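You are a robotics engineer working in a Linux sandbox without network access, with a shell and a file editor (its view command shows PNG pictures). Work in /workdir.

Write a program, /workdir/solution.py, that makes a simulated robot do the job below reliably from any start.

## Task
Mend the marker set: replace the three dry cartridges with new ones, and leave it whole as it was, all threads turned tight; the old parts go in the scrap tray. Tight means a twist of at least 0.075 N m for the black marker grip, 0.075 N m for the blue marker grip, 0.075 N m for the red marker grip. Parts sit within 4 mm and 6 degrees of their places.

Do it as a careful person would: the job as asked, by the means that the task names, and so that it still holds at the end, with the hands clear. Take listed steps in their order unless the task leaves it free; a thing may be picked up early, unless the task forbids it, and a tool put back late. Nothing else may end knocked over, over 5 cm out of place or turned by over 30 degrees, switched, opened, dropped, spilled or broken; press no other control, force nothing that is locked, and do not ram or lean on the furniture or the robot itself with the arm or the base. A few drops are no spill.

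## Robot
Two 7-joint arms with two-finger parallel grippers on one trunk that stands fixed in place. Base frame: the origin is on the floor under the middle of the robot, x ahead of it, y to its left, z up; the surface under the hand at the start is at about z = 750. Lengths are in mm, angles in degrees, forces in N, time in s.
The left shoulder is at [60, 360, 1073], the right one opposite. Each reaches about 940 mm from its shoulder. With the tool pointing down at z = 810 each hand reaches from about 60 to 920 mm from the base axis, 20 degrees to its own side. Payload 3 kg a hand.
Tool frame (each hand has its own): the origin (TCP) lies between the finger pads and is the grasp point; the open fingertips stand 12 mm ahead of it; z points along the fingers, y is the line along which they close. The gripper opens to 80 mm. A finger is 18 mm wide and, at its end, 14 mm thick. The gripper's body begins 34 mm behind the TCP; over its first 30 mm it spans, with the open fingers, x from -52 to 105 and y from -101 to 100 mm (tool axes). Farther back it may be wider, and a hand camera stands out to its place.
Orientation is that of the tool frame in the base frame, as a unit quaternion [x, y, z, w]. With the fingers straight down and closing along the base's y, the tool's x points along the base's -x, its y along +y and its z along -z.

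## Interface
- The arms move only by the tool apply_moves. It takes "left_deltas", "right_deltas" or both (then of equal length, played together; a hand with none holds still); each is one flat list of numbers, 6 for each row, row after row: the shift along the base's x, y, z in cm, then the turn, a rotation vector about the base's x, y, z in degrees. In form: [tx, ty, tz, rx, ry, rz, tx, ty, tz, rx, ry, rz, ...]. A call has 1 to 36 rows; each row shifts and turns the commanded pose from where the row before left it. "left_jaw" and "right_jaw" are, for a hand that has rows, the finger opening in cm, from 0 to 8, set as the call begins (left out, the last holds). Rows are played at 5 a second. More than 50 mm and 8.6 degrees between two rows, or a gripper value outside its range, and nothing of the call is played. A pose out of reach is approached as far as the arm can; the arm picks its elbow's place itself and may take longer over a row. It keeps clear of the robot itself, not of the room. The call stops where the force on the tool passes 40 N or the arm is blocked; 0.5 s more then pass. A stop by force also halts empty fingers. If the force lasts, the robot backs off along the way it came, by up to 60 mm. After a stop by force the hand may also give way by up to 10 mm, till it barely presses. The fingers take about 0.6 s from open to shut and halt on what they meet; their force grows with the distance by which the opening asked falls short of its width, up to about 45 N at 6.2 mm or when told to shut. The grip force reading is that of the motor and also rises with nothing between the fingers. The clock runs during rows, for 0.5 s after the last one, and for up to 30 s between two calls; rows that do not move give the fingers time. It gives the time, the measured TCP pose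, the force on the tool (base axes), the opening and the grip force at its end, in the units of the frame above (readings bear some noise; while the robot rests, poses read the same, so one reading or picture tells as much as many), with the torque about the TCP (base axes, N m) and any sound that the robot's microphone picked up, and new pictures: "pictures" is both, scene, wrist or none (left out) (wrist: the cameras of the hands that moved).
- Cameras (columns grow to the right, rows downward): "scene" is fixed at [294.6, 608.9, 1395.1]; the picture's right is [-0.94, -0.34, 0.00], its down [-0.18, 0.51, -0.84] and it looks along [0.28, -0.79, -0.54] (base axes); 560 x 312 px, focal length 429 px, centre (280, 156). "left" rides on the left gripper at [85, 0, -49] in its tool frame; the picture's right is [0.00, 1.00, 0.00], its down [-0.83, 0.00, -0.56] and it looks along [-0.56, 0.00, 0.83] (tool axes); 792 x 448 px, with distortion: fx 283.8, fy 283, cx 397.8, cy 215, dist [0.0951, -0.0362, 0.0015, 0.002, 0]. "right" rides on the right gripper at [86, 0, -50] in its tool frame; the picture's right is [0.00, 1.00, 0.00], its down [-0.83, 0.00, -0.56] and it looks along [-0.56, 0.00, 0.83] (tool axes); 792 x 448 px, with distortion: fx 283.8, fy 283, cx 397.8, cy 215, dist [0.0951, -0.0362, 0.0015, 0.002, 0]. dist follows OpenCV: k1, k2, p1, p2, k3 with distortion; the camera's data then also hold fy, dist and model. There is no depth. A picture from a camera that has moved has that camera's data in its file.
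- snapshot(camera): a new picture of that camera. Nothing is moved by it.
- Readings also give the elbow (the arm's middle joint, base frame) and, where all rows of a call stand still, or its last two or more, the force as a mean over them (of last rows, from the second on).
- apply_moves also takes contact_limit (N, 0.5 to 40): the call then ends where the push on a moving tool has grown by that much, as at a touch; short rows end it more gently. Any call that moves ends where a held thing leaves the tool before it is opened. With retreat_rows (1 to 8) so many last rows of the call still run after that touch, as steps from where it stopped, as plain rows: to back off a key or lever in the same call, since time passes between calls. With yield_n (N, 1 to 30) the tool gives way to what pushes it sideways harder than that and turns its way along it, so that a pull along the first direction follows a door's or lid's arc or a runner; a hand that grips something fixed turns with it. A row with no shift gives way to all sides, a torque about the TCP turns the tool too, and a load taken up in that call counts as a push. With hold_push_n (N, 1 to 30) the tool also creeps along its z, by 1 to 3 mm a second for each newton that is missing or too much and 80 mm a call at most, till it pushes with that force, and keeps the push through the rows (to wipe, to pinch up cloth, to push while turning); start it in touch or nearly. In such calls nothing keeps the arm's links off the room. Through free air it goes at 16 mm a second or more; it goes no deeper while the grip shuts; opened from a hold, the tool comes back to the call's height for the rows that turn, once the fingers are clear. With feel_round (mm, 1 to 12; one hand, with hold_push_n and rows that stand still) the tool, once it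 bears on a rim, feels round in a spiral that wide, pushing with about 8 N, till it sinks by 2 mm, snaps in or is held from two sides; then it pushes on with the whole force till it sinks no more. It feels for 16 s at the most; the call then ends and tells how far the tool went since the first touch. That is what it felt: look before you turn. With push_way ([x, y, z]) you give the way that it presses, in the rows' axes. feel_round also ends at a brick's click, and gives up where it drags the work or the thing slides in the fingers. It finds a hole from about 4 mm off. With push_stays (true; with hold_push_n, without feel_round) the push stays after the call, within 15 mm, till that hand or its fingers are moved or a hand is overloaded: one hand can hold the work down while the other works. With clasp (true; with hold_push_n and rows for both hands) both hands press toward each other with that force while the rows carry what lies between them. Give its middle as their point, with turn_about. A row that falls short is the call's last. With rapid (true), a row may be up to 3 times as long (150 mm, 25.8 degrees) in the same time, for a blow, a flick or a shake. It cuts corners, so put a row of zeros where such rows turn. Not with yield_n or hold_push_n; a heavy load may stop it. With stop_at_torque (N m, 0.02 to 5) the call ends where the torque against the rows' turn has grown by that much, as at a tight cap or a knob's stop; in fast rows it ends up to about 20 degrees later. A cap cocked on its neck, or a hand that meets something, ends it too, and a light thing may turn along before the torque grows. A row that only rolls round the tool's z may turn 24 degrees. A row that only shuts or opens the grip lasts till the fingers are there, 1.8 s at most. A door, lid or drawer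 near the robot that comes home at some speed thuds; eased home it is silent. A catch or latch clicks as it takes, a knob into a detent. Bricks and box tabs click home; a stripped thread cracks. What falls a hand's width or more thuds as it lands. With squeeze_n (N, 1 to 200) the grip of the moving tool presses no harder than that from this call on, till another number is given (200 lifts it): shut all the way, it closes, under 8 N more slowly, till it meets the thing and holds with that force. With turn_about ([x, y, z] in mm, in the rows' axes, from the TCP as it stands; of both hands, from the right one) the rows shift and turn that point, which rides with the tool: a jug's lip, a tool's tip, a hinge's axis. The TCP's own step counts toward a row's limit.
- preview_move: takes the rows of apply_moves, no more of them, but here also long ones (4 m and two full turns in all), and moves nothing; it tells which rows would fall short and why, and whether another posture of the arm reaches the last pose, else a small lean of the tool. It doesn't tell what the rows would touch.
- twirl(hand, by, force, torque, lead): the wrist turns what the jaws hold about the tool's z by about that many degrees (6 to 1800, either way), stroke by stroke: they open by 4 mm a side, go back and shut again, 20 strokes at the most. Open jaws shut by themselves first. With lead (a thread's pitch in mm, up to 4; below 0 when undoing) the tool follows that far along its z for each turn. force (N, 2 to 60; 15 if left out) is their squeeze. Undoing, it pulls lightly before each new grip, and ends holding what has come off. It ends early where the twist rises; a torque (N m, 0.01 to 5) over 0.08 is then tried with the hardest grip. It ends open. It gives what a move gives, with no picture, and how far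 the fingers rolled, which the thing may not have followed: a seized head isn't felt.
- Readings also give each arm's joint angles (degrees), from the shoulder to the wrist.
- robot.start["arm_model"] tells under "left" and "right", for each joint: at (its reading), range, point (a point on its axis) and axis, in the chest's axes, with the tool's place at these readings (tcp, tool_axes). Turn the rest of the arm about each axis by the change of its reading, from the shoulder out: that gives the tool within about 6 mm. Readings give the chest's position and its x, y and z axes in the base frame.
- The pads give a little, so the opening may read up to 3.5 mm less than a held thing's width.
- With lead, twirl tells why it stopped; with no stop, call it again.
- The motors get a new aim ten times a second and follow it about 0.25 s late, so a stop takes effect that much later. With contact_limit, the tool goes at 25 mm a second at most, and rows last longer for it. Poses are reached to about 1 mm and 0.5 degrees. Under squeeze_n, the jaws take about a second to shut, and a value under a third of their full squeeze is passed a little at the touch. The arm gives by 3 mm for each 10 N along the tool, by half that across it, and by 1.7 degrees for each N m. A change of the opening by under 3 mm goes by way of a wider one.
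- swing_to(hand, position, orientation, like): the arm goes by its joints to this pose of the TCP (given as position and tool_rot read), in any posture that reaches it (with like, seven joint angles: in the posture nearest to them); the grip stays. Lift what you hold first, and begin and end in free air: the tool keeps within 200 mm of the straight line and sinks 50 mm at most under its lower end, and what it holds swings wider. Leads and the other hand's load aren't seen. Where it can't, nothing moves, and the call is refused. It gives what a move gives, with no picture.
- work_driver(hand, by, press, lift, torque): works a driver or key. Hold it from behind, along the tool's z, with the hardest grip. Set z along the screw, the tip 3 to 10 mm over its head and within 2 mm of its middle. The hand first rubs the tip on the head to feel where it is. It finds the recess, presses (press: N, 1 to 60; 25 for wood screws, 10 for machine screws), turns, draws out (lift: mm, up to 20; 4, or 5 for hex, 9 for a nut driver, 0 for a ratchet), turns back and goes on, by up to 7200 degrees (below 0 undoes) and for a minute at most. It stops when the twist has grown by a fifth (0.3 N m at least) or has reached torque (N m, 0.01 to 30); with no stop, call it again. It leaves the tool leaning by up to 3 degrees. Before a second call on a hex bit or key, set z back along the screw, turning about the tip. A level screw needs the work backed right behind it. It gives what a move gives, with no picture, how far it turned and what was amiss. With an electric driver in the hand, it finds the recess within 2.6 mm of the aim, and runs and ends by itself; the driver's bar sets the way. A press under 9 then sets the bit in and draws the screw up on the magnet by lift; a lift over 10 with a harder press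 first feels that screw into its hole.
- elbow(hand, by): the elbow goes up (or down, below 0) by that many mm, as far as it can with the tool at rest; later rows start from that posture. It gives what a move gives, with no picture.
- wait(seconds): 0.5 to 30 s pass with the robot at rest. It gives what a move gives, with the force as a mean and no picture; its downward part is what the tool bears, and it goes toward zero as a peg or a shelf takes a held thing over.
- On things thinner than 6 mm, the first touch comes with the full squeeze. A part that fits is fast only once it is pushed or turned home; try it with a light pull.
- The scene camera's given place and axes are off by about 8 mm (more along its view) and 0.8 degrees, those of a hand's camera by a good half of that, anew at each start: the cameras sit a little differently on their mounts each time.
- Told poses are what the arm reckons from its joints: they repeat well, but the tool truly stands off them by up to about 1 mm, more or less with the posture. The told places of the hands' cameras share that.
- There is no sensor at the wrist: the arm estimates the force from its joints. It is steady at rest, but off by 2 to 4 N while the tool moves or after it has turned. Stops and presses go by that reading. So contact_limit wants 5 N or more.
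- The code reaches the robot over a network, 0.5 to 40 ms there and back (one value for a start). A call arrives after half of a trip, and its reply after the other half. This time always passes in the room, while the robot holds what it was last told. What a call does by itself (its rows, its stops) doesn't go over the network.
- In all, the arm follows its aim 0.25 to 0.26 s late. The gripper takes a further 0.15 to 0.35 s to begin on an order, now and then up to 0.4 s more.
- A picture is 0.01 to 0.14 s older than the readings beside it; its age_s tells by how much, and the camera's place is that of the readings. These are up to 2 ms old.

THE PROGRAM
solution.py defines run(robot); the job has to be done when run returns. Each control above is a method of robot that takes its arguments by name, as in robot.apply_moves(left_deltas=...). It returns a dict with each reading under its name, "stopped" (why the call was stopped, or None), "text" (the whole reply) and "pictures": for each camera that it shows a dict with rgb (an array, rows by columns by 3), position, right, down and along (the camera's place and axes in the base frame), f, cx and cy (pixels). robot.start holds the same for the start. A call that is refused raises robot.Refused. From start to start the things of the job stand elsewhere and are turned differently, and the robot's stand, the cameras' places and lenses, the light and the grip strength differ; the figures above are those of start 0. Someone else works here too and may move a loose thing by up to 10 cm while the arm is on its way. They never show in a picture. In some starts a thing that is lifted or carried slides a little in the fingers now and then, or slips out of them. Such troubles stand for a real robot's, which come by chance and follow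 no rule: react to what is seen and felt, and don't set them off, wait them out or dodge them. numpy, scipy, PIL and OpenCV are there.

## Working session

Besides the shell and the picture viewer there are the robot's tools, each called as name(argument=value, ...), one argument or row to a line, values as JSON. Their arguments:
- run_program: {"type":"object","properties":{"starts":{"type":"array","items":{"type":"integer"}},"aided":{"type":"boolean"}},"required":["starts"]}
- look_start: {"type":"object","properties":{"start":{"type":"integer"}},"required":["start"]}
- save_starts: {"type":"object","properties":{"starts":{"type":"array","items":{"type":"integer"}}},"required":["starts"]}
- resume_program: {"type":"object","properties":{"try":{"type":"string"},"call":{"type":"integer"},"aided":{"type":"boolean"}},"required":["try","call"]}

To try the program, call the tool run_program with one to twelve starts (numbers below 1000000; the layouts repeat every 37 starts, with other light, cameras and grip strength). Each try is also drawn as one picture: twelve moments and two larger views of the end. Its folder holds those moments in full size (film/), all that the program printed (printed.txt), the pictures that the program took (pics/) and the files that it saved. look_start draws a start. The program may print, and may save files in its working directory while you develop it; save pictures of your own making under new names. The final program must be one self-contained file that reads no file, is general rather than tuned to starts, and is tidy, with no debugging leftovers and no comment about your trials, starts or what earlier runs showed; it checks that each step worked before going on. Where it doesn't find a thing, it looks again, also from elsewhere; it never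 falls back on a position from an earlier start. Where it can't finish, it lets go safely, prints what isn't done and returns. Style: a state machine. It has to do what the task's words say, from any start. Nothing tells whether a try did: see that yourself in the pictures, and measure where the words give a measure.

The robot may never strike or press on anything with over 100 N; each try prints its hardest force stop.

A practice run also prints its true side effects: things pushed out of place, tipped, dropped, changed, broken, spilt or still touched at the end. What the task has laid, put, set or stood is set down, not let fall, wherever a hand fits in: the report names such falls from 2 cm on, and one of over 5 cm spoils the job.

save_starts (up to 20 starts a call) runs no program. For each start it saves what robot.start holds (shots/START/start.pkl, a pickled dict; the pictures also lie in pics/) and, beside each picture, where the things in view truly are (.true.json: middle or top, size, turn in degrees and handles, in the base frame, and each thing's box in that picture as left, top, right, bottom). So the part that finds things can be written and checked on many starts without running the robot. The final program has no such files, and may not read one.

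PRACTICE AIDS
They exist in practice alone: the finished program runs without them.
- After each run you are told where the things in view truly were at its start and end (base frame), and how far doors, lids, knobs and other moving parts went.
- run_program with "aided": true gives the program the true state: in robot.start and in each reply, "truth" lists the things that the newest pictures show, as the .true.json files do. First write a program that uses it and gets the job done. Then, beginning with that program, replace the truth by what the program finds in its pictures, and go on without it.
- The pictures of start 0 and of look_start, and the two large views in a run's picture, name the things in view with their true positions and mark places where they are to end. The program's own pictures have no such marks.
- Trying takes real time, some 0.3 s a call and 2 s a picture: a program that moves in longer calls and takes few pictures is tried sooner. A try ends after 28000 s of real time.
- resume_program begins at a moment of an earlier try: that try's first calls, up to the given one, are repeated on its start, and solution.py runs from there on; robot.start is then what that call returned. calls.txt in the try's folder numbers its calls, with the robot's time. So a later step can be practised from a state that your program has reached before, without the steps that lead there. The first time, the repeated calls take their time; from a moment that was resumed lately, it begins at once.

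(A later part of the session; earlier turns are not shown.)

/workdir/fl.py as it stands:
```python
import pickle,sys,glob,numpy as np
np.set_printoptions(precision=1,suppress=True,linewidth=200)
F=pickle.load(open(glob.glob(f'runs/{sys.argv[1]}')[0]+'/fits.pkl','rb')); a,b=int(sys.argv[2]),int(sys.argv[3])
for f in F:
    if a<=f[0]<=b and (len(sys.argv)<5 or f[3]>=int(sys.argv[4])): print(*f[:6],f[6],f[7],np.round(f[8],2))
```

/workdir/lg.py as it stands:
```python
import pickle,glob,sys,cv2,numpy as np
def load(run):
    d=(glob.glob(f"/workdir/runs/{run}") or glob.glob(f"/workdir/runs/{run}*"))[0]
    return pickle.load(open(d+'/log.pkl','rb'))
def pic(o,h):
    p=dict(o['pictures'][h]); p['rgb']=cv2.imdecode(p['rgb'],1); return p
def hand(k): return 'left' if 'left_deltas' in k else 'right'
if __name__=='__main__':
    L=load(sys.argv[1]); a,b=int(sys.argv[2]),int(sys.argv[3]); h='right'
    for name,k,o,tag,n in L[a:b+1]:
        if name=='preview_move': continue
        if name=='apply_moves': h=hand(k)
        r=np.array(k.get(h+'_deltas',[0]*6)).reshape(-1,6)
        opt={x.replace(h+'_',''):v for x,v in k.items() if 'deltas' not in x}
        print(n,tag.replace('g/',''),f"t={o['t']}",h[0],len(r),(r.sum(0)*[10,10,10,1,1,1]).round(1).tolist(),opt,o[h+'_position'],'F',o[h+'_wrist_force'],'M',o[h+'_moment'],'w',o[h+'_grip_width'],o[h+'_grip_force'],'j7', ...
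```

run_program(
  starts=[14,15,16,17,18,19,20,21,22,23,24,25],
  aided=false,
)

```text
start 14: the program ran to its end; ended at 668 s after 369 calls; force stops 0; side effects: none; picture: runs/016_start14/film.png
truly, at the start (base frame, mm): black marker barrel middle [679.0, 53.0, 792.0], turned -90.0 degrees; ink cartridge middle [777.0, 59.0, 802.0], turned -90.0 degrees; blue marker barrel middle [679.0, -5.0, 792.0], turned -90.0 degrees; ink cartridge middle [778.0, 145.0, 802.0], turned -90.0 degrees; red marker barrel middle [679.0, -63.0, 792.0], turned -90.0 degrees; ink cartridge middle [778.0, 102.0, 802.0], turned -90.0 degrees; black marker grip middle [679.0, 53.0, 854.0], turned -90.0 degrees; black marker cap middle [679.0, 53.0, 876.0], turned -90.0 degrees; blue marker grip middle [679.0, -5.0, 854.0], turned -90.0 degrees; blue marker cap middle [679.0, -5.0, 876.0], turned -90.0 degrees; red marker grip middle [679.0, -63.0, 854.0], turned -90.0 degrees; red marker cap middle [679.0, -63.0, 876.0], turned -90.0 degrees; scrap tray top [694.0, -207.0, 754.0], turned -96.0 degrees; scrap tray middle [694.0, -207.0, 761.0], turned -96.0 degrees; refill holder middle [675.0, -5.0, 767.0], turned -90.0 degrees; cartridge holder middle [792.0, 102.0, 765.0], turned -90.0 degrees
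truly, at the end (base frame, mm): black marker barrel middle [679.0, 53.0, 792.0], turned -90.0 degrees; blue marker barrel middle [679.0, -5.0, 792.0], turned -88.0 degrees; red marker barrel middle [679.0, -63.0, 792.0], turned -90.0 degrees; ink cartridge middle [678.0, -62.0, 806.0], turned -101.0 degrees; black marker grip middle [679.0, 53.0, 854.0], turned -109.0 degrees; black marker cap middle [679.0, 53.0, 876.0], turned -109.0 degrees; blue marker grip middle [679.0, -5.0, 854.0], turned 49.0 degrees; blue marker cap middle [679.0, -5.0, 876.0], turned 49.0 degrees; red marker grip middle [679.0, -63.0, 854.0], turned 97.0 degrees; red marker cap middle [679.0, -63.0, 876.0], turned 97.0 degrees; dry cartridge middle [703.0, -205.0, 760.0], turned 173.0 degrees; dry cartridge middle [686.0, -202.0, 760.0], turned 174.0 degrees; dry cartridge middle [668.0, -200.0, 760.0], turned 173.0 degrees; scrap tray top [694.0, -205.0, 754.0], turned -96.0 degrees; scrap tray middle [694.0, -205.0, 761.0], turned -96.0 degrees
SURV.#0 UNSC.bla#31 PARK.bla#51 UNSC.blu#61 PARK.blu#83 UNSC.red#93 PARK.red#115 PULL.bla#125 SCRA.bla#133 PULL.blu#145 SCRA.blu#153 PULL.red#163 SCRA.red#171 FETC.bla#183 INSE.bla#194 FETC.blu#203 INSE.blu#211 FETC.red#220 INSE.red#228 PICK.bla#237 FIT.bla#246 TIGH.bla#255 PICK.blu#281 FIT.blu#287 TIGH.blu#296 PICK.red#321 FIT.red#329 TIGH.red#338 INSP.red#364 red marker: mended
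blue marker: mended
black marker: mended
calls 369 robot time 668.3 real 794 cpu 65

start 15: the program ran to its end; ended at 642 s after 365 calls; force stops 0; side effects: none; picture: runs/016_start15/film.png
truly, at the start (base frame, mm): black marker barrel middle [629.0, 3.0, 792.0], turned -90.0 degrees; ink cartridge middle [766.0, -1.0, 802.0], turned -77.0 degrees; blue marker barrel middle [629.0, -55.0, 792.0], turned -90.0 degrees; ink cartridge middle [747.0, 83.0, 802.0], turned -77.0 degrees; red marker barrel middle [629.0, -113.0, 792.0], turned -90.0 degrees; ink cartridge middle [756.0, 41.0, 802.0], turned -77.0 degrees; black marker grip middle [629.0, 3.0, 854.0], turned -90.0 degrees; black marker cap middle [629.0, 3.0, 876.0], turned -90.0 degrees; blue marker grip middle [629.0, -55.0, 854.0], turned -90.0 degrees; blue marker cap middle [629.0, -55.0, 876.0], turned -90.0 degrees; red marker grip middle [629.0, -113.0, 854.0], turned -90.0 degrees; red marker cap middle [629.0, -113.0, 876.0], turned -90.0 degrees; scrap tray top [738.0, -208.0, 754.0], turned -90.0 degrees; cartridge holder middle [770.0, 44.0, 765.0], turned -77.0 degrees; scrap tray middle [738.0, -208.0, 761.0], turned -90.0 degrees; refill holder middle [625.0, -55.0, 767.0], turned -90.0 degrees
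truly, at the end (base frame, mm): black marker barrel middle [629.0, 3.0, 792.0], turned -90.0 degrees; blue marker barrel middle [629.0, -55.0, 792.0], turned -90.0 degrees; red marker barrel middle [629.0, -113.0, 792.0], turned -88.0 degrees; ink cartridge middle [629.0, -114.0, 806.0], turned -95.0 degrees; black marker grip middle [629.0, 3.0, 854.0], turned -108.0 degrees; black marker cap middle [629.0, 3.0, 876.0], turned -108.0 degrees; blue marker grip middle [629.0, -55.0, 854.0], turned 90.0 degrees; blue marker cap middle [629.0, -55.0, 876.0], turned 90.0 degrees; red marker grip middle [629.0, -113.0, 854.0], turned 92.0 degrees; red marker cap middle [629.0, -113.0, 876.0], turned 92.0 degrees; dry cartridge middle [767.0, -209.0, 760.0], turned -15.0 degrees; dry cartridge middle [708.0, -204.0, 760.0], turned 179.0 degrees; dry cartridge middle [752.0, -206.0, 760.0], turned -10.0 degrees; scrap tray top [738.0, -208.0, 754.0], turned -90.0 degrees; scrap tray middle [738.0, -208.0, 761.0], turned -90.0 degrees
truly, parts that move: pen tin lid turns from 0 (shut) to 172 (open) degrees: -0 at the start, -0 to -0 on the way, -0 at the end
SURV.#0 UNSC.bla#32 PARK.bla#52 UNSC.blu#62 PARK.blu#83 UNSC.red#93 PARK.red#111 PULL.bla#121 SCRA.bla#129 PULL.blu#139 PPPPPSCRA.blu#152 PULL.red#162 SCRA.red#170 FETC.bla#180 INSE.bla#191 FETC.blu#200 INSE.blu#208 FETC.red#217 INSE.red#225 PICK.bla#234 FIT.bla#243 TIGH.bla#252 PICK.blu#278 FIT.blu#284 TIGH.blu#293 PICK.red#318 FIT.red#326 TIGH.red#335 INSP.red#360 red marker: mended
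blue marker: mended
black marker: mended
calls 365 robot time 642.1 real 776 cpu 66

start 16: the program ran to its end; ended at 623 s after 356 calls; force stops 0; side effects: none; picture: runs/016_start16/film.png
truly, at the start (base frame, mm): black marker barrel middle [729.0, 53.0, 792.0], turned -90.0 degrees; ink cartridge middle [802.0, 69.0, 802.0], turned -90.0 degrees; blue marker barrel middle [729.0, -5.0, 792.0], turned -90.0 degrees; ink cartridge middle [802.0, 155.0, 802.0], turned -90.0 degrees; red marker barrel middle [729.0, -63.0, 792.0], turned -90.0 degrees; ink cartridge middle [802.0, 112.0, 802.0], turned -90.0 degrees; black marker grip middle [729.0, 53.0, 854.0], turned -90.0 degrees; black marker cap middle [729.0, 53.0, 876.0], turned -90.0 degrees; blue marker grip middle [729.0, -5.0, 854.0], turned -90.0 degrees; blue marker cap middle [729.0, -5.0, 876.0], turned -90.0 degrees; red marker grip middle [729.0, -63.0, 854.0], turned -90.0 degrees; red marker cap middle [729.0, -63.0, 876.0], turned -90.0 degrees; scrap tray top [843.0, -87.0, 754.0], turned 60.0 degrees
truly, at the end (base frame, mm): black marker barrel middle [729.0, 53.0, 792.0], turned -90.0 degrees; blue marker barrel middle [729.0, -5.0, 792.0], turned -90.0 degrees; ink cartridge middle [730.0, -5.0, 806.0], turned -81.0 degrees; red marker barrel middle [729.0, -63.0, 792.0], turned -91.0 degrees; ink cartridge middle [729.0, -62.0, 806.0], turned -104.0 degrees; black marker grip middle [729.0, 53.0, 854.0], turned -69.0 degrees; black marker cap middle [729.0, 53.0, 876.0], turned -69.0 degrees; blue marker grip middle [729.0, -5.0, 854.0], turned 122.0 degrees; blue marker cap middle [729.0, -5.0, 876.0], turned 122.0 degrees; red marker grip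 middle [729.0, -63.0, 854.0], turned 164.0 degrees; red marker cap middle [729.0, -63.0, 876.0], turned 164.0 degrees; dry cartridge middle [829.0, -75.0, 760.0], turned 165.0 degrees; dry cartridge middle [858.0, -90.0, 760.0], turned 148.0 degrees; dry cartridge middle [869.0, -95.0, 760.0], turned 149.0 degrees; scrap tray top [844.0, -85.0, 754.0], turned 60.0 degrees
SURV.#0 UNSC.bla#30 PARK.bla#50 UNSC.blu#60 PARK.blu#82 UNSC.red#92 PARK.red#110 PULL.bla#120 SCRA.bla#128 PULL.blu#138 SCRA.blu#146 PULL.red#156 SCRA.red#164 FETC.bla#174 INSE.bla#185 FETC.blu#194 INSE.blu#202 FETC.red#216 INSE.red#224 PICK.bla#233 FIT.bla#240 TIGH.bla#247 PICK.blu#270 FIT.blu#281 TIGH.blu#290 PICK.red#313 FIT.red#319 TIGH.red#328 INSP.red#351 red marker: mended
blue marker: mended
black marker: mended
calls 356 robot time 622.9 real 774 cpu 59

start 17: the program ran to its end; ended at 639 s after 359 calls; force stops 0; side effects: none; picture: runs/016_start17/film.png
truly, at the start (base frame, mm): black marker barrel middle [679.0, 53.0, 792.0], turned -90.0 degrees; ink cartridge middle [784.0, 43.0, 802.0], turned -114.0 degrees; blue marker barrel middle [679.0, -5.0, 792.0], turned -90.0 degrees; ink cartridge middle [818.0, 122.0, 802.0], turned -114.0 degrees; red marker barrel middle [679.0, -63.0, 792.0], turned -90.0 degrees; ink cartridge middle [801.0, 83.0, 802.0], turned -114.0 degrees; black marker grip middle [679.0, 53.0, 854.0], turned -90.0 degrees; black marker cap middle [679.0, 53.0, 876.0], turned -90.0 degrees; blue marker grip middle [679.0, -5.0, 854.0], turned -90.0 degrees; blue marker cap middle [679.0, -5.0, 876.0], turned -90.0 degrees; red marker grip middle [679.0, -63.0, 854.0], turned -90.0 degrees; red marker cap middle [679.0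, -63.0, 876.0], turned -90.0 degrees; scrap tray top [785.0, -143.0, 754.0], turned -76.0 degrees; scrap tray middle [785.0, -143.0, 761.0], turned -76.0 degrees; refill holder middle [675.0, -5.0, 767.0], turned -90.0 degrees
truly, at the end (base frame, mm): black marker barrel middle [679.0, 53.0, 792.0], turned -90.0 degrees; blue marker barrel middle [679.0, -5.0, 792.0], turned -90.0 degrees; red marker barrel middle [679.0, -63.0, 792.0], turned -90.0 degrees; ink cartridge middle [679.0, -64.0, 806.0], turned -122.0 degrees; black marker grip middle [679.0, 53.0, 854.0], turned -117.0 degrees; black marker cap middle [679.0, 53.0, 876.0], turned -117.0 degrees; blue marker grip middle [679.0, -5.0, 854.0], turned 52.0 degrees; blue marker cap middle [679.0, -5.0, 876.0], turned 52.0 degrees; red marker grip middle [679.0, -63.0, 854.0], turned 88.0 degrees; red marker cap middle [679.0, -63.0, 876.0], turned 88.0 degrees; dry cartridge middle [776.0, -145.0, 760.0], turned -168.0 degrees; dry cartridge middle [803.0, -135.0, 760.0], turned 178.0 degrees; dry cartridge middle [761.0, -145.0, 760.0], turned -166.0 degrees; scrap tray top [785.0, -143.0, 754.0], turned -76.0 degrees
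SURV.#0 UNSC.bla#31 PARK.bla#51 UNSC.blu#61 PARK.blu#82 UNSC.red#92 PARK.red#110 PULL.bla#120 SCRA.bla#128 PULL.blu#138 SCRA.blu#146 PULL.red#156 SCRA.red#164 FETC.bla#174 INSE.bla#185 FETC.blu#194 INSE.blu#202 FETC.red#211 INSE.red#219 PICK.bla#228 FIT.bla#237 TIGH.bla#246 PICK.blu#273 FIT.blu#279 TIGH.blu#286 PICK.red#311 FIT.red#320 TIGH.red#329 INSP.red#354 red marker: mended
blue marker: mended
black marker: mended
calls 359 robot time 639.0 real 770 cpu 62

start 18: the program ran to its end; ended at 626 s after 368 calls; force stops 0; side effects: none; picture: runs/016_start18/film.png
truly, at the start (base frame, mm): black marker barrel middle [729.0, 53.0, 792.0], turned -90.0 degrees; ink cartridge middle [842.0, 56.0, 802.0], turned -81.0 degrees; blue marker barrel middle [729.0, -5.0, 792.0], turned -90.0 degrees; ink cartridge middle [829.0, 141.0, 802.0], turned -81.0 degrees; red marker barrel middle [729.0, -63.0, 792.0], turned -90.0 degrees; ink cartridge middle [836.0, 99.0, 802.0], turned -81.0 degrees; black marker grip middle [729.0, 53.0, 854.0], turned -90.0 degrees; black marker cap middle [729.0, 53.0, 876.0], turned -90.0 degrees; blue marker grip middle [729.0, -5.0, 854.0], turned -90.0 degrees; blue marker cap middle [729.0, -5.0, 876.0], turned -90.0 degrees; red marker grip middle [729.0, -63.0, 854.0], turned -90.0 degrees; red marker cap middle [729.0, -63.0, 876.0], turned -90.0 degrees; scrap tray top [770.0, -187.0, 754.0], turned 111.0 degrees; scrap tray middle [770.0, -187.0, 761.0], turned 111.0 degrees; refill holder middle [725.0, -5.0, 767.0], turned -90.0 degrees
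truly, at the end (base frame, mm): black marker barrel middle [729.0, 53.0, 792.0], turned -89.0 degrees; blue marker barrel middle [729.0, -5.0, 792.0], turned -89.0 degrees; ink cartridge middle [729.0, -4.0, 806.0], turned -69.0 degrees; red marker barrel middle [729.0, -63.0, 792.0], turned -90.0 degrees; ink cartridge middle [728.0, -63.0, 806.0], turned -90.0 degrees; black marker grip middle [729.0, 53.0, 854.0], turned -66.0 degrees; black marker cap middle [729.0, 53.0, 876.0], turned -66.0 degrees; blue marker grip middle [729.0, -5.0, 854.0], turned 162.0 degrees; blue marker cap middle [729.0, -5.0, 876.0], turned 162.0 degrees; red marker grip middle [729.0, -63.0, 854.0], turned 167.0 degrees; red marker cap middle [729.0, -63.0, 876.0], turned 167.0 degrees; dry cartridge middle [759.0, -187.0, 760.0], turned -160.0 degrees; dry cartridge middle [777.0, -182.0, 760.0], turned -158.0 degrees; dry cartridge middle [802.0, -179.0, 760.0], turned 19.0 degrees; scrap tray top [770.0, -187.0, 754.0], turned 111.0 degrees; scrap tray middle [770.0, -187.0, 761.0], turned 111.0 degrees
SURV.#0 UNSC.bla#29 PARK.bla#49 UNSC.blu#59 PARK.blu#80 UNSC.red#90 PARK.red#108 PULL.bla#118 SCRA.bla#126 PULL.blu#136 SCRA.blu#144 PULL.red#154 SCRA.red#162 FETC.bla#172 INSE.bla#183 FETC.blu#192   #200 t=345.3 blue:fetch/move stopped in row 3 (left hand): the held thing left the tool; the commanded pose is now the measured one  p=[828.9, 139.6, 886.7] w=0.0
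fetch: the new blue cartridge has slipped out of the fingers
RECO.blu#200 FETC.blu#211 INSE.blu#219 FETC.red#228 INSE.red#236 PICK.bla#245 FIT.bla#252 TIGH.bla#261 PICK.blu#284 FIT.blu#293 TIGH.blu#302 PICK.red#325 FIT.red#331 TIGH.red#340 INSP.red#363 red marker: mended
blue marker: mended
black marker: mended
calls 368 robot time 626.1 real 794 cpu 64

start 19: the program ran to its end; ended at 609 s after 355 calls; force stops 0; side effects: none; picture: runs/016_start19/film.png
truly, at the start (base frame, mm): black marker barrel middle [729.0, 153.0, 792.0], turned -90.0 degrees; ink cartridge middle [843.0, 147.0, 802.0], turned -77.0 degrees; blue marker barrel middle [729.0, 95.0, 792.0], turned -90.0 degrees; ink cartridge middle [824.0, 231.0, 802.0], turned -77.0 degrees; red marker barrel middle [729.0, 37.0, 792.0], turned -90.0 degrees; ink cartridge middle [834.0, 189.0, 802.0], turned -77.0 degrees; black marker grip middle [729.0, 153.0, 854.0], turned -90.0 degrees; black marker cap middle [729.0, 153.0, 876.0], turned -90.0 degrees; blue marker grip middle [729.0, 95.0, 854.0], turned -90.0 degrees; blue marker cap middle [729.0, 95.0, 876.0], turned -90.0 degrees; red marker grip middle [729.0, 37.0, 854.0], turned -90.0 degrees; red marker cap middle [729.0, 37.0, 876.0], turned -90.0 degrees; scrap tray top [838.0, -47.0, 754.0], turned -83.0 degrees; refill holder middle [725.0, 95.0, 767.0], turned -90.0 degrees; scrap tray middle [838.0, -47.0, 761.0], turned -83.0 degrees; cartridge holder middle [847.0, 192.0, 765.0], turned -77.0 degrees
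truly, at the end (base frame, mm): black marker barrel middle [729.0, 153.0, 792.0], turned -89.0 degrees; blue marker barrel middle [729.0, 95.0, 792.0], turned -89.0 degrees; red marker barrel middle [729.0, 37.0, 792.0], turned -89.0 degrees; black marker grip middle [729.0, 153.0, 854.0], turned -70.0 degrees; black marker cap middle [729.0, 153.0, 876.0], turned -70.0 degrees; blue marker grip middle [729.0, 95.0, 854.0], turned -171.0 degrees; blue marker cap middle [729.0, 95.0, 876.0], turned -171.0 degrees; red marker grip middle [729.0, 37.0, 854.0], turned -143.0 degrees; red marker cap middle [729.0, 37.0, 876.0], turned -143.0 degrees; dry cartridge middle [850.0, -43.0, 760.0], turned 163.0 degrees; dry cartridge middle [810.0, -44.0, 760.0], turned -10.0 degrees; dry cartridge middle [830.0, -45.0, 760.0], turned 172.0 degrees; scrap tray top [838.0, -47.0, 754.0], turned -83.0 degrees
SURV.#0 UNSC.bla#29 PARK.bla#49 UNSC.blu#59 PARK.blu#77 UNSC.red#87 PARK.red#106 PULL.bla#118 SCRA.bla#129 PULL.blu#139 SCRA.blu#147 PULL.red#157 SCRA.red#165 FETC.bla#175 INSE.bla#186 FETC.blu#195 INSE.blu#203 FETC.red#212 INSE.red#220 PICK.bla#236 FIT.bla#243 TIGH.bla#252 PICK.blu#276 FIT.blu#282 TIGH.blu#289 PICK.red#312 FIT.red#318 TIGH.red#327 INSP.red#350 red marker: mended
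blue marker: mended
black marker: mended
calls 355 robot time 608.5 real 761 cpu 57

start 20: the program ran to its end; ended at 648 s after 361 calls; force stops 0; side effects: none; picture: runs/016_start20/film.png
truly, at the start (base frame, mm): black marker barrel middle [629.0, 53.0, 792.0], turned -90.0 degrees; ink cartridge middle [769.0, 35.0, 802.0], turned -69.0 degrees; blue marker barrel middle [629.0, -5.0, 792.0], turned -90.0 degrees; ink cartridge middle [738.0, 115.0, 802.0], turned -69.0 degrees; red marker barrel middle [629.0, -63.0, 792.0], turned -90.0 degrees; ink cartridge middle [753.0, 75.0, 802.0], turned -69.0 degrees; black marker grip middle [629.0, 53.0, 854.0], turned -90.0 degrees; black marker cap middle [629.0, 53.0, 876.0], turned -90.0 degrees; blue marker grip middle [629.0, -5.0, 854.0], turned -90.0 degrees; blue marker cap middle [629.0, -5.0, 876.0], turned -90.0 degrees; red marker grip middle [629.0, -63.0, 854.0], turned -90.0 degrees; red marker cap middle [629.0, -63.0, 876.0], turned -90.0 degrees; scrap tray top [730.0, -121.0, 754.0], turned -97.0 degrees; refill holder middle [625.0, -5.0, 767.0], turned -90.0 degrees; scrap tray middle [730.0, -121.0, 761.0], turned -97.0 degrees
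truly, at the end (base frame, mm): black marker barrel middle [629.0, 53.0, 792.0], turned -89.0 degrees; blue marker barrel middle [629.0, -5.0, 792.0], turned -89.0 degrees; red marker barrel middle [629.0, -63.0, 792.0], turned -90.0 degrees; ink cartridge middle [629.0, -63.0, 806.0], turned -93.0 degrees; black marker grip middle [629.0, 53.0, 854.0], turned -101.0 degrees; black marker cap middle [629.0, 53.0, 876.0], turned -101.0 degrees; blue marker grip middle [629.0, -5.0, 854.0], turned 161.0 degrees; blue marker cap middle [629.0, -5.0, 876.0], turned 161.0 degrees; red marker grip middle [629.0, -63.0, 854.0], turned 84.0 degrees; red marker cap middle [629.0, -63.0, 876.0], turned 84.0 degrees; dry cartridge middle [720.0, -119.0, 760.0], turned 173.0 degrees; dry cartridge middle [738.0, -120.0, 760.0], turned 173.0 degrees; dry cartridge middle [759.0, -121.0, 760.0], turned 175.0 degrees; scrap tray top [730.0, -121.0, 754.0], turned -97.0 degrees
truly, parts that move: pen tin lid turns from 0 (shut) to 172 (open) degrees: -0 at the start, -0 to -0 on the way, -0 at the end
SURV.#0 UNSC.bla#31 PARK.bla#51 UNSC.blu#61 PARK.blu#82 UNSC.red#92 PARK.red#110 PULL.bla#120 SCRA.bla#129 PULL.blu#139 SCRA.blu#147 PULL.red#157 SCRA.red#165 FETC.bla#175 INSE.bla#185 FETC.blu#194 INSE.blu#202 FETC.red#211 INSE.red#219 PICK.bla#230 FIT.bla#239 TIGH.bla#248 PICK.blu#274 FIT.blu#282 TIGH.blu#291 PICK.red#314 FIT.red#322 TIGH.red#331 INSP.red#356 red marker: mended
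blue marker: mended
black marker: mended
calls 361 robot time 647.8 real 793 cpu 63

start 21: the program ran to its end; ended at 615 s after 348 calls; force stops 0; side effects: none; picture: runs/016_start21/film.png
truly, at the start (base frame, mm): black marker barrel middle [679.0, -47.0, 792.0], turned -90.0 degrees; ink cartridge middle [754.0, -86.0, 802.0], turned -97.0 degrees; blue marker barrel middle [679.0, -105.0, 792.0], turned -90.0 degrees; ink cartridge middle [765.0, 0.0, 802.0], turned -97.0 degrees; red marker barrel middle [679.0, -163.0, 792.0], turned -90.0 degrees; ink cartridge middle [759.0, -43.0, 802.0], turned -97.0 degrees; black marker grip middle [679.0, -47.0, 854.0], turned -90.0 degrees; black marker cap middle [679.0, -47.0, 876.0], turned -90.0 degrees; blue marker grip middle [679.0, -105.0, 854.0], turned -90.0 degrees; blue marker cap middle [679.0, -105.0, 876.0], turned -90.0 degrees; red marker grip middle [679.0, -163.0, 854.0], turned -90.0 degrees; red marker cap middle [679.0, -163.0, 876.0], turned -90.0 degrees; scrap tray top [704.0, -295.0, 754.0], turned -104.0 degrees; scrap tray middle [704.0, -295.0, 761.0], turned -104.0 degrees; refill holder middle [675.0, -105.0, 767.0], turned -90.0 degrees
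truly, at the end (base frame, mm): black marker barrel middle [679.0, -46.0, 792.0], turned -91.0 degrees; blue marker barrel middle [679.0, -105.0, 792.0], turned -90.0 degrees; red marker barrel middle [679.0, -163.0, 792.0], turned -90.0 degrees; black marker grip middle [679.0, -46.0, 854.0], turned 103.0 degrees; black marker cap middle [679.0, -46.0, 876.0], turned 103.0 degrees; blue marker grip middle [679.0, -105.0, 854.0], turned 172.0 degrees; blue marker cap middle [679.0, -105.0, 876.0], turned 172.0 degrees; red marker grip middle [679.0, -163.0, 854.0], turned 172.0 degrees; red marker cap middle [679.0, -163.0, 876.0], turned 172.0 degrees; dry cartridge middle [714.0, -294.0, 760.0], turned 166.0 degrees; dry cartridge middle [698.0, -288.0, 760.0], turned 167.0 degrees; dry cartridge middle [677.0, -282.0, 760.0], turned 165.0 degrees; scrap tray top [704.0, -295.0, 754.0], turned -104.0 degrees; scrap tray middle [704.0, -295.0, 761.0], turned -104.0 degrees
SURV.#0 UNSC.bla#30 PARK.bla#52 UNSC.blu#62 PARK.blu#80 UNSC.red#90 PARK.red#108 PULL.bla#118 SCRA.bla#126 PULL.blu#136 PPPPPSCRA.blu#149 PULL.red#159 SCRA.red#167 FETC.bla#177 INSE.bla#185 FETC.blu#194 INSE.blu#202 [held new blue cartridge #205 [ 3.   0.6 -1.8] turn -1.4] FETC.red#211 INSE.red#219 PICK.bla#228 FIT.bla#235 TIGH.bla#244 PICK.blu#267 FIT.blu#273 TIGH.blu#282 PICK.red#305 FIT.red#311 TIGH.red#320 INSP.red#343 red marker: mended
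blue marker: mended
black marker: mended
calls 348 robot time 615.1 real 779 cpu 65

start 22: the program ran to its end; ended at 652 s after 362 calls; force stops 0; side effects: none; picture: runs/016_start22/film.png
truly, at the start (base frame, mm): black marker barrel middle [579.0, 3.0, 792.0], turned -90.0 degrees; ink cartridge middle [701.0, 5.0, 802.0], turned -77.0 degrees; blue marker barrel middle [579.0, -55.0, 792.0], turned -90.0 degrees; ink cartridge middle [681.0, 89.0, 802.0], turned -77.0 degrees; red marker barrel middle [579.0, -113.0, 792.0], turned -90.0 degrees; ink cartridge middle [691.0, 47.0, 802.0], turned -77.0 degrees; black marker grip middle [579.0, 3.0, 854.0], turned -90.0 degrees; black marker cap middle [579.0, 3.0, 876.0], turned -90.0 degrees; blue marker grip middle [579.0, -55.0, 854.0], turned -90.0 degrees; blue marker cap middle [579.0, -55.0, 876.0], turned -90.0 degrees; red marker grip middle [579.0, -113.0, 854.0], turned -90.0 degrees; red marker cap middle [579.0, -113.0, 876.0], turned -90.0 degrees; scrap tray top [671.0, -214.0, 754.0], turned -91.0 degrees; scrap tray middle [671.0, -214.0, 761.0], turned -91.0 degrees; cartridge holder middle [705.0, 51.0, 765.0], turned -77.0 degrees; refill holder middle [575.0, -55.0, 767.0], turned -90.0 degrees
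truly, at the end (base frame, mm): black marker barrel middle [579.0, 3.0, 792.0], turned -88.0 degrees; blue marker barrel middle [579.0, -55.0, 792.0], turned -89.0 degrees; red marker barrel middle [579.0, -113.0, 792.0], turned -90.0 degrees; ink cartridge middle [579.0, -112.0, 806.0], turned -86.0 degrees; black marker grip middle [579.0, 3.0, 854.0], turned 97.0 degrees; black marker cap middle [579.0, 3.0, 876.0], turned 97.0 degrees; blue marker grip middle [579.0, -55.0, 854.0], turned 90.0 degrees; blue marker cap middle [579.0, -55.0, 876.0], turned 90.0 degrees; red marker grip middle [579.0, -113.0, 854.0], turned 86.0 degrees; red marker cap middle [579.0, -113.0, 876.0], turned 86.0 degrees; dry cartridge middle [644.0, -212.0, 760.0], turned -165.0 degrees; dry cartridge middle [679.0, -210.0, 760.0], turned 178.0 degrees; dry cartridge middle [697.0, -210.0, 760.0], turned 179.0 degrees; scrap tray top [671.0, -214.0, 754.0], turned -91.0 degrees; scrap tray middle [671.0, -214.0, 761.0], turned -91.0 degrees; pen tin lid middle [775.0, 420.0, 626.0], turned to -0.0 degrees (shut 0.0, open 172.0)
truly, parts that move: pen tin lid turns from 0 (shut) to 172 (open) degrees: -0 at the start, -0 to -0 on the way, -0 at the end
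SURV.#0 UNSC.bla#31 PARK.bla#51 UNSC.blu#61 PARK.blu#82 UNSC.red#92 PARK.red#110 PULL.bla#120 SCRA.bla#128 PULL.blu#138 SCRA.blu#146 PULL.red#156 SCRA.red#164 FETC.bla#174 INSE.bla#182 FETC.blu#191 INSE.blu#202 FETC.red#211 INSE.red#219 PICK.bla#228 FIT.bla#238 TIGH.bla#245 PICK.blu#273 FIT.blu#279 TIGH.blu#288 PICK.red#313 FIT.red#321 TIGH.red#330 INSP.red#356 red marker: mended
blue marker: mended
black marker: mended
calls 362 robot time 651.7 real 776 cpu 65

start 23: the program ran to its end; ended at 671 s after 369 calls; force stops 0; side effects: none; picture: runs/016_start23/film.png
truly, at the start (base frame, mm): black marker barrel middle [579.0, 3.0, 792.0], turned -90.0 degrees; ink cartridge middle [696.0, -30.0, 802.0], turned -70.0 degrees; blue marker barrel middle [579.0, -55.0, 792.0], turned -90.0 degrees; ink cartridge middle [666.0, 50.0, 802.0], turned -70.0 degrees; red marker barrel middle [579.0, -113.0, 792.0], turned -90.0 degrees; ink cartridge middle [681.0, 10.0, 802.0], turned -70.0 degrees; black marker grip middle [579.0, 3.0, 854.0], turned -90.0 degrees; black marker cap middle [579.0, 3.0, 876.0], turned -90.0 degrees; blue marker grip middle [579.0, -55.0, 854.0], turned -90.0 degrees; blue marker cap middle [579.0, -55.0, 876.0], turned -90.0 degrees; red marker grip middle [579.0, -113.0, 854.0], turned -90.0 degrees; red marker cap middle [579.0, -113.0, 876.0], turned -90.0 degrees; scrap tray top [636.0, -238.0, 754.0], turned -96.0 degrees; scrap tray middle [636.0, -238.0, 761.0], turned -96.0 degrees; refill holder middle [575.0, -55.0, 767.0], turned -90.0 degrees; cartridge holder middle [694.0, 15.0, 765.0], turned -70.0 degrees
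truly, at the end (base frame, mm): black marker barrel middle [579.0, 3.0, 792.0], turned -90.0 degrees; blue marker barrel middle [579.0, -55.0, 792.0], turned -90.0 degrees; red marker barrel middle [579.0, -113.0, 792.0], turned -89.0 degrees; ink cartridge middle [578.0, -113.0, 806.0], turned -77.0 degrees; black marker grip middle [579.0, 3.0, 854.0], turned -100.0 degrees; black marker cap middle [579.0, 3.0, 876.0], turned -100.0 degrees; blue marker grip middle [579.0, -55.0, 854.0], turned 72.0 degrees; blue marker cap middle [579.0, -55.0, 876.0], turned 72.0 degrees; red marker grip middle [579.0, -113.0, 854.0], turned 66.0 degrees; red marker cap middle [579.0, -113.0, 876.0], turned 66.0 degrees; dry cartridge middle [610.0, -236.0, 760.0], turned -172.0 degrees; dry cartridge middle [661.0, -239.0, 760.0], turned 158.0 degrees; dry cartridge middle [629.0, -239.0, 760.0], turned -177.0 degrees; scrap tray top [637.0, -237.0, 754.0], turned -96.0 degrees; scrap tray middle [637.0, -237.0, 761.0], turned -96.0 degrees; pen tin lid middle [775.0, 420.0, 626.0], turned to -0.0 degrees (shut 0.0, open 172.0)
truly, parts that move: pen tin lid turns from 0 (shut) to 172 (open) degrees: -0 at the start, -0 to -0 on the way, -0 at the end
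SURV.#0 UNSC.bla#31 PARK.bla#51 UNSC.blu#61 PARK.blu#83 UNSC.red#93 PARK.red#111 PULL.bla#121 SCRA.bla#130 PULL.blu#142 SCRA.blu#150 PULL.red#160 SCRA.red#168 FETC.bla#178 INSE.bla#186 FETC.blu#195 INSE.blu#203 FETC.red#212 INSE.red#223 PICK.bla#232 FIT.bla#242 TIGH.bla#251 PICK.blu#278 FIT.blu#284 TIGH.blu#293 PICK.red#319 FIT.red#328 TIGH.red#337 INSP.red#363 red marker: mended
blue marker: mended
black marker: mended
calls 369 robot time 671.0 real 793 cpu 67

start 24: the program ran to its end; ended at 664 s after 362 calls; force stops 0; side effects: none; picture: runs/016_start24/film.png
truly, at the start (base frame, mm): black marker barrel middle [679.0, 53.0, 792.0], turned -90.0 degrees; ink cartridge middle [797.0, 48.0, 802.0], turned -93.0 degrees; blue marker barrel middle [679.0, -5.0, 792.0], turned -90.0 degrees; ink cartridge middle [802.0, 133.0, 802.0], turned -93.0 degrees; red marker barrel middle [679.0, -63.0, 792.0], turned -90.0 degrees; ink cartridge middle [799.0, 91.0, 802.0], turned -93.0 degrees; black marker grip middle [679.0, 53.0, 854.0], turned -90.0 degrees; black marker cap middle [679.0, 53.0, 876.0], turned -90.0 degrees; blue marker grip middle [679.0, -5.0, 854.0], turned -90.0 degrees; blue marker cap middle [679.0, -5.0, 876.0], turned -90.0 degrees; red marker grip middle [679.0, -63.0, 854.0], turned -90.0 degrees; red marker cap middle [679.0, -63.0, 876.0], turned -90.0 degrees; scrap tray top [798.0, -80.0, 754.0], turned -179.0 degrees; refill holder middle [675.0, -5.0, 767.0], turned -90.0 degrees; scrap tray middle [798.0, -80.0, 761.0], turned -179.0 degrees; cartridge holder middle [813.0, 90.0, 765.0], turned -93.0 degrees
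truly, at the end (base frame, mm): black marker barrel middle [680.0, 52.0, 792.0], turned -93.0 degrees; blue marker barrel middle [677.0, -7.0, 792.0], turned -93.0 degrees; red marker barrel middle [674.0, -64.0, 792.0], turned -89.0 degrees; ink cartridge middle [675.0, -65.0, 806.0], turned -101.0 degrees; black marker grip middle [680.0, 51.0, 854.0], turned -117.0 degrees; black marker cap middle [680.0, 51.0, 876.0], turned -117.0 degrees; blue marker grip middle [677.0, -7.0, 854.0], turned 53.0 degrees; blue marker cap middle [677.0, -7.0, 876.0], turned 53.0 degrees; red marker grip middle [674.0, -64.0, 854.0], turned 85.0 degrees; red marker cap middle [674.0, -64.0, 876.0], turned 85.0 degrees; dry cartridge middle [801.0, -75.0, 760.0], turned 108.0 degrees; dry cartridge middle [802.0, -97.0, 760.0], turned 106.0 degrees; dry cartridge middle [802.0, -58.0, 760.0], turned 104.0 degrees; scrap tray top [800.0, -79.0, 754.0], turned -179.0 degrees
SURV.#0 UNSC.bla#31 PARK.bla#51 UNSC.blu#61 PARK.blu#82 UNSC.red#92 PARK.red#110 PULL.bla#120 SCRA.bla#128 PULL.blu#138 SCRA.blu#146 PULL.red#156 SCRA.red#164 FETC.bla#174 INSE.bla#185 FETC.blu#199 INSE.blu#207 FETC.red#216 INSE.red#224 PICK.bla#233 FIT.bla#242 TIGH.bla#251 PICK.blu#277 FIT.blu#283 TIGH.blu#290 PICK.red#315 FIT.red#323 TIGH.red#332 INSP.red#357 red marker: mended
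blue marker: mended
black marker: mended
calls 362 robot time 664.0 real 788 cpu 61

start 25: the program ran to its end; ended at 638 s after 359 calls; force stops 0; side effects: none; picture: runs/016_start25/film.png
truly, at the start (base frame, mm): black marker barrel middle [729.0, 53.0, 792.0], turned -90.0 degrees; ink cartridge middle [792.0, 56.0, 802.0], turned -99.0 degrees; blue marker barrel middle [729.0, -5.0, 792.0], turned -90.0 degrees; ink cartridge middle [806.0, 141.0, 802.0], turned -99.0 degrees; red marker barrel middle [729.0, -63.0, 792.0], turned -90.0 degrees; ink cartridge middle [799.0, 99.0, 802.0], turned -99.0 degrees; black marker grip middle [729.0, 53.0, 854.0], turned -90.0 degrees; black marker cap middle [729.0, 53.0, 876.0], turned -90.0 degrees; blue marker grip middle [729.0, -5.0, 854.0], turned -90.0 degrees; blue marker cap middle [729.0, -5.0, 876.0], turned -90.0 degrees; red marker grip middle [729.0, -63.0, 854.0], turned -90.0 degrees; red marker cap middle [729.0, -63.0, 876.0], turned -90.0 degrees; scrap tray top [850.0, -163.0, 754.0], turned -74.0 degrees; scrap tray middle [850.0, -163.0, 761.0], turned -74.0 degrees; refill holder middle [725.0, -5.0, 767.0], turned -90.0 degrees; cartridge holder middle [813.0, 97.0, 765.0], turned -99.0 degrees
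truly, at the end (base frame, mm): black marker barrel middle [729.0, 53.0, 792.0], turned -90.0 degrees; blue marker barrel middle [729.0, -5.0, 792.0], turned -89.0 degrees; ink cartridge middle [729.0, -5.0, 806.0], turned -73.0 degrees; red marker barrel middle [729.0, -63.0, 792.0], turned -91.0 degrees; ink cartridge middle [728.0, -63.0, 806.0], turned -114.0 degrees; black marker grip middle [729.0, 53.0, 854.0], turned -62.0 degrees; black marker cap middle [729.0, 53.0, 876.0], turned -62.0 degrees; blue marker grip middle [729.0, -5.0, 854.0], turned 141.0 degrees; blue marker cap middle [729.0, -5.0, 876.0], turned 141.0 degrees; red marker grip middle [729.0, -63.0, 854.0], turned 160.0 degrees; red marker cap middle [729.0, -63.0, 876.0], turned 160.0 degrees; dry cartridge middle [860.0, -161.0, 760.0], turned 46.0 degrees; dry cartridge middle [848.0, -170.0, 760.0], turned 46.0 degrees; dry cartridge middle [847.0, -168.0, 771.0], turned 45.0 degrees; scrap tray top [851.0, -164.0, 754.0], turned -74.0 degrees
SURV.#0 UNSC.bla#31 PARK.bla#51 UNSC.blu#61 PARK.blu#82 UNSC.red#92 PARK.red#110 PULL.bla#120 SCRA.bla#128 PULL.blu#138 SCRA.blu#146 PULL.red#156 SCRA.red#164 FETC.bla#176 INSE.bla#186 FETC.blu#195 INSE.blu#203 FETC.red#217 INSE.red#225 PICK.bla#234 FIT.bla#241 TIGH.bla#250 PICK.blu#273 FIT.blu#283 TIGH.blu#292 PICK.red#316 FIT.red#322 TIGH.red#331 INSP.red#354 red marker: mended
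blue marker: mended
black marker: mended
calls 359 robot time 637.5 real 776 cpu 59
```

```bash
cd /workdir && python3 lg.py 016_start18 196 200 | cut -c1-260; echo; for r in "016_start16 205 215" "016_start24 188 198" "016_start25 206 216"; do python3 lg.py $r | cut -c1-230; python3 fl.py $r | cut -c1-150; echo; done; python3 fl.py 016_start24 40 400 | grep holder | cut -c1-100 | awk '{print $1,$5,$6,$(NF-5),$(NF-4),$(NF-3)}' | tr '\n' ';'
```

```text
196 blue:fetch/take/find/look t=339.1 l 1 [0.0, 0.0, 0.0, 0.0, 0.0, 0.0] {'pictures': 'wrist'} [827.1, 140.2, 886.4] F [0.0, -0.4, -1.0] M [0.12, 0.02, -0.14] w 27.3 0.1 j7 -18.3 
197 blue:fetch/take/move t=340.0 l 1 [1.3, -0.3, -17.1, 0.1, -0.1, -0.0] {} [828.9, 139.4, 869.4] F [0.6, 0.4, -1.6] M [0.01, 0.13, -0.31] w 27.3 0.0 j7 -18.1 
198 blue:fetch/take/feel t=341.6 l 3 [0.0, 0.0, -28.0, 0.0, 0.0, 0.0] {'contact_limit': 5} [829.0, 139.4, 841.9] F [0.7, -1.4, 2.0] M [0.14, 0.08, 0.26] w 27.3 0.1 j7 -18.1 
199 blue:fetch/take t=343.4 l 2 [0.0, 0.0, 0.0, 0.0, 0.0, 0.0] {'squeeze_n': 22.0, 'jaw': 0.0} [829.0, 139.4, 841.8] F [0.7, -0.9, 1.4] M [0.11, 0.1, 0.32] w 11.3 20.5 j7 -18.1 
200 blue:fetch/move t=345.3 l 3 [0.0, 0.0, 45.0, 0.0, 0.0, 0.0] {} [828.9, 139.6, 886.7] F [0.2, -1.1, -0.9] M [0.15, 0.12, 0.27] w 0.0 19.5 j7 -17.9 STOP

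205 blue:insert/look t=355.7 l 1 [-0.2, 0.5, 0.1, -0.1, -0.2, 0.0] {'pictures': 'wrist'} [672.1, -6.3, 955.0] F [-0.3, -0.6, 0.9] M [0.19, -0.15, -0.14] w 11.3 19.7 j7 -1.4 
206 blue:insert/move t=357.0 l 3 [56.6, 1.4, -32.3, 0.5, 0.6, -0.3] {} [728.8, -4.3, 923.2] F [-0.3, -0.2, 0.3] M [0.26, -0.08, -0.16] w 11.3 19.8 j7 -5.1 
207 blue:insert/feel t=358.7 l 7 [0.0, 0.0, -20.0, 0.0, 0.0, 0.0] {'contact_limit': 5} [728.6, -4.4, 914.4] F [-0.7, -0.4, -1.0] M [-0.18, -0.07, 0.19] w 11.3 19.9 j7 -4.9 STOP
208 blue:insert/feel t=359.4 l 1 [0.0, 0.0, 3.0, 0.0, 0.0, 0.0] {} [728.5, -4.7, 916.7] F [-0.9, -0.2, -1.7] M [-0.2, -0.07, 0.18] w 11.3 19.6 j7 -4.9 
209 blue:insert/feel t=360.9 l 8 [0.0, 0.0, -14.6, 0.0, 0.0, 0.0] {'contact_limit': 5} [728.9, -4.7, 914.2] F [0.1, 1.6, 1.3] M [-0.14, -0.05, -0.05] w 11.3 20.8 j7 -4.9 STOP
210 blue:insert/move t=361.6 l 1 [0.0, 0.0, 10.6, 0.0, 0.0, 0.0] {} [728.5, -4.5, 924.7] F [0.0, 1.6, 1.2] M [-0.19, -0.1, -0.07] w 11.3 20.3 j7 -4.8 
211 blue:insert/move t=362.5 l 2 [2.6, -1.5, -2.0, 0.0, 0.0, 0.0] {} [731.4, -6.0, 923.1] F [0.8, 0.7, 0.9] M [0.01, 0.04, -0.06] w 11.3 19.9 j7 -4.8 
212 blue:insert/feel t=364.4 l 7 [0.0, 0.0, -20.0, 0.0, 0.0, 0.0] {'contact_limit': 5} [731.1, -6.1, 902.5] F [-0.5, -0.6, 1.0] M [-0.16, -0.13, 0.18] w 11.3 19.9 j7 -4.9 
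213 blue:insert/feel t=367.1 l 6 [0.0, 0.0, -56.0, 0.0, 0.0, 0.0] {'contact_limit': 5} [730.8, -6.1, 846.4] F [-0.4, -0.4, 0.7] M [0.25, 0.01, -0.14] w 11.3 19.8 j7 -5.0 
214 blue:insert/let_go t=368.2 l 1 [0.0, 0.0, 0.0, 0.0, 0.0, 0.0] {'jaw': 2.0} [730.7, -6.1, 846.6] F [-0.6, -0.8, 0.4] M [0.26, 0.0, -0.15] w 20.2 0.0 j7 -5.0 
215 blue:insert/move t=369.1 l 2 [0.0, 0.0, 43.0, 0.0, 0.0, 0.0] {} [730.7, -6.3, 889.4] F [1.3, 1.0, -2.2] M [0.19, 0.05, -0.22] w 20.2 0.0 j7 -4.7 
205 held new blue cartridge 1 0 0 [ 0.7 -0.6 -0.3] [ 6.8 -0.6 86.5] [-0.1  0.  -1. ]
205 fit_flat holder 1 0.67 292 [-0.5  0.4 -0.4  0.2] [728.2  -5.3 748.2] [0. 0. 1.]

188 black:insert/look t=340.2 l 1 [0.0, 0.0, 0.3, 0.1, 0.1, 0.0] {'pictures': 'wrist'} [615.4, 57.4, 956.2] F [0.8, 0.9, -1.8] M [0.04, 0.05, 0.1] w 11.4 20.8 j7 -4.6 
189 black:insert/move t=342.2 l 3 [61.9, -4.0, -34.1, 0.2, 0.3, 0.1] {} [677.9, 53.9, 921.9] F [1.3, 0.4, -1.6] M [0.03, 0.16, 0.06] w 11.4 21.8 j7 -7.7 
190 black:insert/feel t=343.7 l 7 [0.0, 0.0, -20.0, 0.0, 0.0, 0.0] {'contact_limit': 5} [677.0, 53.2, 913.5] F [0.6, -0.8, 1.6] M [0.16, 0.06, 0.05] w 11.4 21.6 j7 -7.7 STOP
191 black:insert/feel t=344.4 l 1 [0.0, 0.0, 3.0, 0.0, 0.0, 0.0] {} [676.9, 53.3, 916.2] F [1.5, -0.9, 0.9] M [0.15, 0.13, -0.1] w 11.4 21.0 j7 -7.7 
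192 black:insert/feel t=345.9 l 8 [0.0, 0.0, -14.7, 0.0, 0.0, 0.0] {'contact_limit': 5} [677.6, 53.1, 913.5] F [-0.6, 0.6, 0.6] M [-0.02, -0.04, 0.14] w 11.4 21.5 j7 -7.7 STOP
193 black:insert/move t=346.6 l 1 [0.0, 0.0, 10.4, 0.0, 0.0, 0.0] {} [676.8, 53.3, 923.6] F [-0.5, 1.2, -0.9] M [-0.23, -0.14, -0.05] w 11.4 21.7 j7 -7.6 
194 black:insert/move t=347.5 l 2 [2.6, -1.5, -2.0, 0.0, 0.0, 0.0] {} [679.6, 52.2, 921.2] F [-1.5, 2.4, -0.8] M [-0.36, -0.21, 0.14] w 11.4 21.7 j7 -7.6 
195 black:insert/feel t=349.4 l 7 [0.0, 0.0, -20.0, 0.0, 0.0, 0.0] {'contact_limit': 5} [679.8, 51.8, 901.1] F [-0.4, -1.0, -0.8] M [0.2, -0.1, -0.01] w 11.4 21.4 j7 -7.7 
196 black:insert/feel t=352.2 l 6 [0.0, 0.0, -56.0, 0.0, 0.0, 0.0] {'contact_limit': 5} [680.1, 51.8, 846.0] F [0.0, -0.9, 1.1] M [0.06, 0.13, 0.08] w 11.4 21.4 j7 -8.2 
197 black:insert/let_go t=353.3 l 1 [0.0, 0.0, 0.0, 0.0, 0.0, 0.0] {'jaw': 2.0} [679.7, 52.5, 845.8] F [-1.4, -0.7, 0.6] M [0.11, -0.06, 0.08] w 20.5 0.0 j7 -8.2 
198 black:insert/move t=354.2 l 2 [0.0, 0.0, 43.0, 0.0, 0.0, 0.0] {} [679.4, 52.3, 888.0] F [0.4, 0.1, 0.7] M [-0.03, 0.1, -0.06] w 20.5 0.0 j7 -7.6 
188 held new black cartridge 1 0 0 [ 0.3 -0.   0.9] [ 7.2 -0.  85.3] [-0.1  0.  -1. ]
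188 fit_flat holder 1 0.6 242 [-1.8  1.2 -0.4  0.7] [677.6  -4.6 748.5] [0. 0. 1.]

206 blue:insert/look t=358.4 l 1 [0.3, 0.6, 0.0, -0.1, -0.1, 0.3] {'pictures': 'wrist'} [673.0, -5.2, 955.2] F [0.5, 2.2, -2.6] M [-0.22, 0.1, -0.29] w 11.3 22.6 j7 -0.6 
207 blue:insert/move t=359.7 l 3 [55.0, 0.9, -32.1, -0.1, 0.0, -0.0] {} [728.2, -4.3, 923.7] F [3.1, 0.7, -1.8] M [-0.15, 0.4, -0.14] w 11.3 22.0 j7 -2.9 
208 blue:insert/feel t=361.2 l 7 [0.0, 0.0, -20.0, 0.0, 0.0, 0.0] {'contact_limit': 5} [727.6, -3.9, 914.5] F [-3.5, -0.7, 2.1] M [0.12, -0.33, 0.03] w 11.3 22.8 j7 -2.9 STOP
209 blue:insert/feel t=361.9 l 1 [0.0, 0.0, 3.0, 0.0, 0.0, 0.0] {} [727.4, -3.9, 917.7] F [-4.5, -1.6, -0.1] M [0.22, -0.48, 0.05] w 11.3 21.8 j7 -2.9 
210 blue:insert/feel t=363.4 l 8 [0.0, 0.0, -14.5, 0.0, 0.0, 0.0] {'contact_limit': 5} [727.8, -4.2, 913.8] F [1.5, 2.5, 0.7] M [-0.25, 0.16, -0.07] w 11.3 22.2 j7 -2.9 STOP
211 blue:insert/move t=364.2 l 1 [0.0, 0.0, 11.3, 0.0, 0.0, 0.0] {} [727.6, -4.2, 925.9] F [1.8, 1.8, -1.7] M [-0.24, 0.14, -0.26] w 11.3 22.0 j7 -2.8 
212 blue:insert/move t=365.1 l 2 [2.6, -1.5, -2.0, 0.0, 0.0, 0.0] {} [730.5, -5.6, 923.9] F [1.6, 1.9, 0.8] M [-0.21, 0.07, -0.34] w 11.3 22.2 j7 -2.8 
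213 blue:insert/feel t=367.1 l 7 [0.0, 0.0, -20.0, 0.0, 0.0, 0.0] {'contact_limit': 5} [730.3, -5.9, 903.2] F [-1.0, 1.1, -0.6] M [-0.13, 0.0, 0.02] w 11.3 22.2 j7 -2.8 
214 blue:insert/feel t=369.8 l 6 [0.0, 0.0, -56.0, 0.0, 0.0, 0.0] {'contact_limit': 5} [730.6, -5.6, 847.5] F [2.4, -1.1, 1.0] M [0.15, 0.02, 0.12] w 11.3 22.5 j7 -2.8 
215 blue:insert/let_go t=370.9 l 1 [0.0, 0.0, 0.0, 0.0, 0.0, 0.0] {'jaw': 2.0} [730.6, -5.6, 847.6] F [2.2, -0.9, 0.9] M [0.11, -0.02, 0.12] w 20.3 0.2 j7 -2.8 
216 blue:insert/move t=371.9 l 2 [0.0, 0.0, 43.0, 0.0, 0.0, 0.0] {} [730.0, -5.2, 890.7] F [0.4, -0.1, -1.0] M [-0.01, -0.05, 0.16] w 20.3 0.1 j7 -2.7 
206 held new blue cartridge 1 0 0 [ 0.6 -0.1 -0.5] [ 7.  -0.1 86.7] [-0.1 -0.  -1. ]
206 fit_flat holder 1 0.69 302 [-1.   0.4 -0.1  0.1] [728.2  -4.6 748.5] [0. 0. 1.]

54 0.84 356 [679. -5.2 748.7];67 0.81 529 [679.2 -6.3 748.7];85 0.8 219 [679.2 -6.3 748.7];95 0.73 468 [679.7 -6.3 748.6];113 0.73 305 [679.8 -6.2 748.8];124 0.61 144 [678.8 -5.8 748.7];142 0.63 306 [678.9 -5.7 749.3];160 0.64 304 [679.3 -5.8 748.6];188 0.6 242 [677.6 -4.6 748.5];199 0.69 414 [679. -4.6 748.7];210 0.68 302 [678.8 -4.7 748.7];216 0.73 512 [679. -4.6 748.5];227 0.68 333 [678.3 -4.5 748.3];233 0.65 533 [678.8 -4.6 748.9];245 0.69 462 [678.1 -5.8 748.5];257 0.66 414 [678.7 -4.5 748.6];277 0.79 329 [678.6 -4.6 748.7];286 0.68 535 [679.1 -4.9 748.6];295 0.86 586 [678.6 -5.9 748.6];315 0.77 549 [678.4 -6.4 748.8];326 0.75 572 [678.4 -5.3 749.3];337 0.9 644 [678.8 -6.7 749.2];357 0.96 415 [677.8 -7. 748.4];
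```

```bash
cd /workdir && NC=3 Z=0.67 python3 sh.py 016_start18 'blue:(recover|fetch)' 016_start16 205 016_start24 188 016_start25 206
```

```text
8
```

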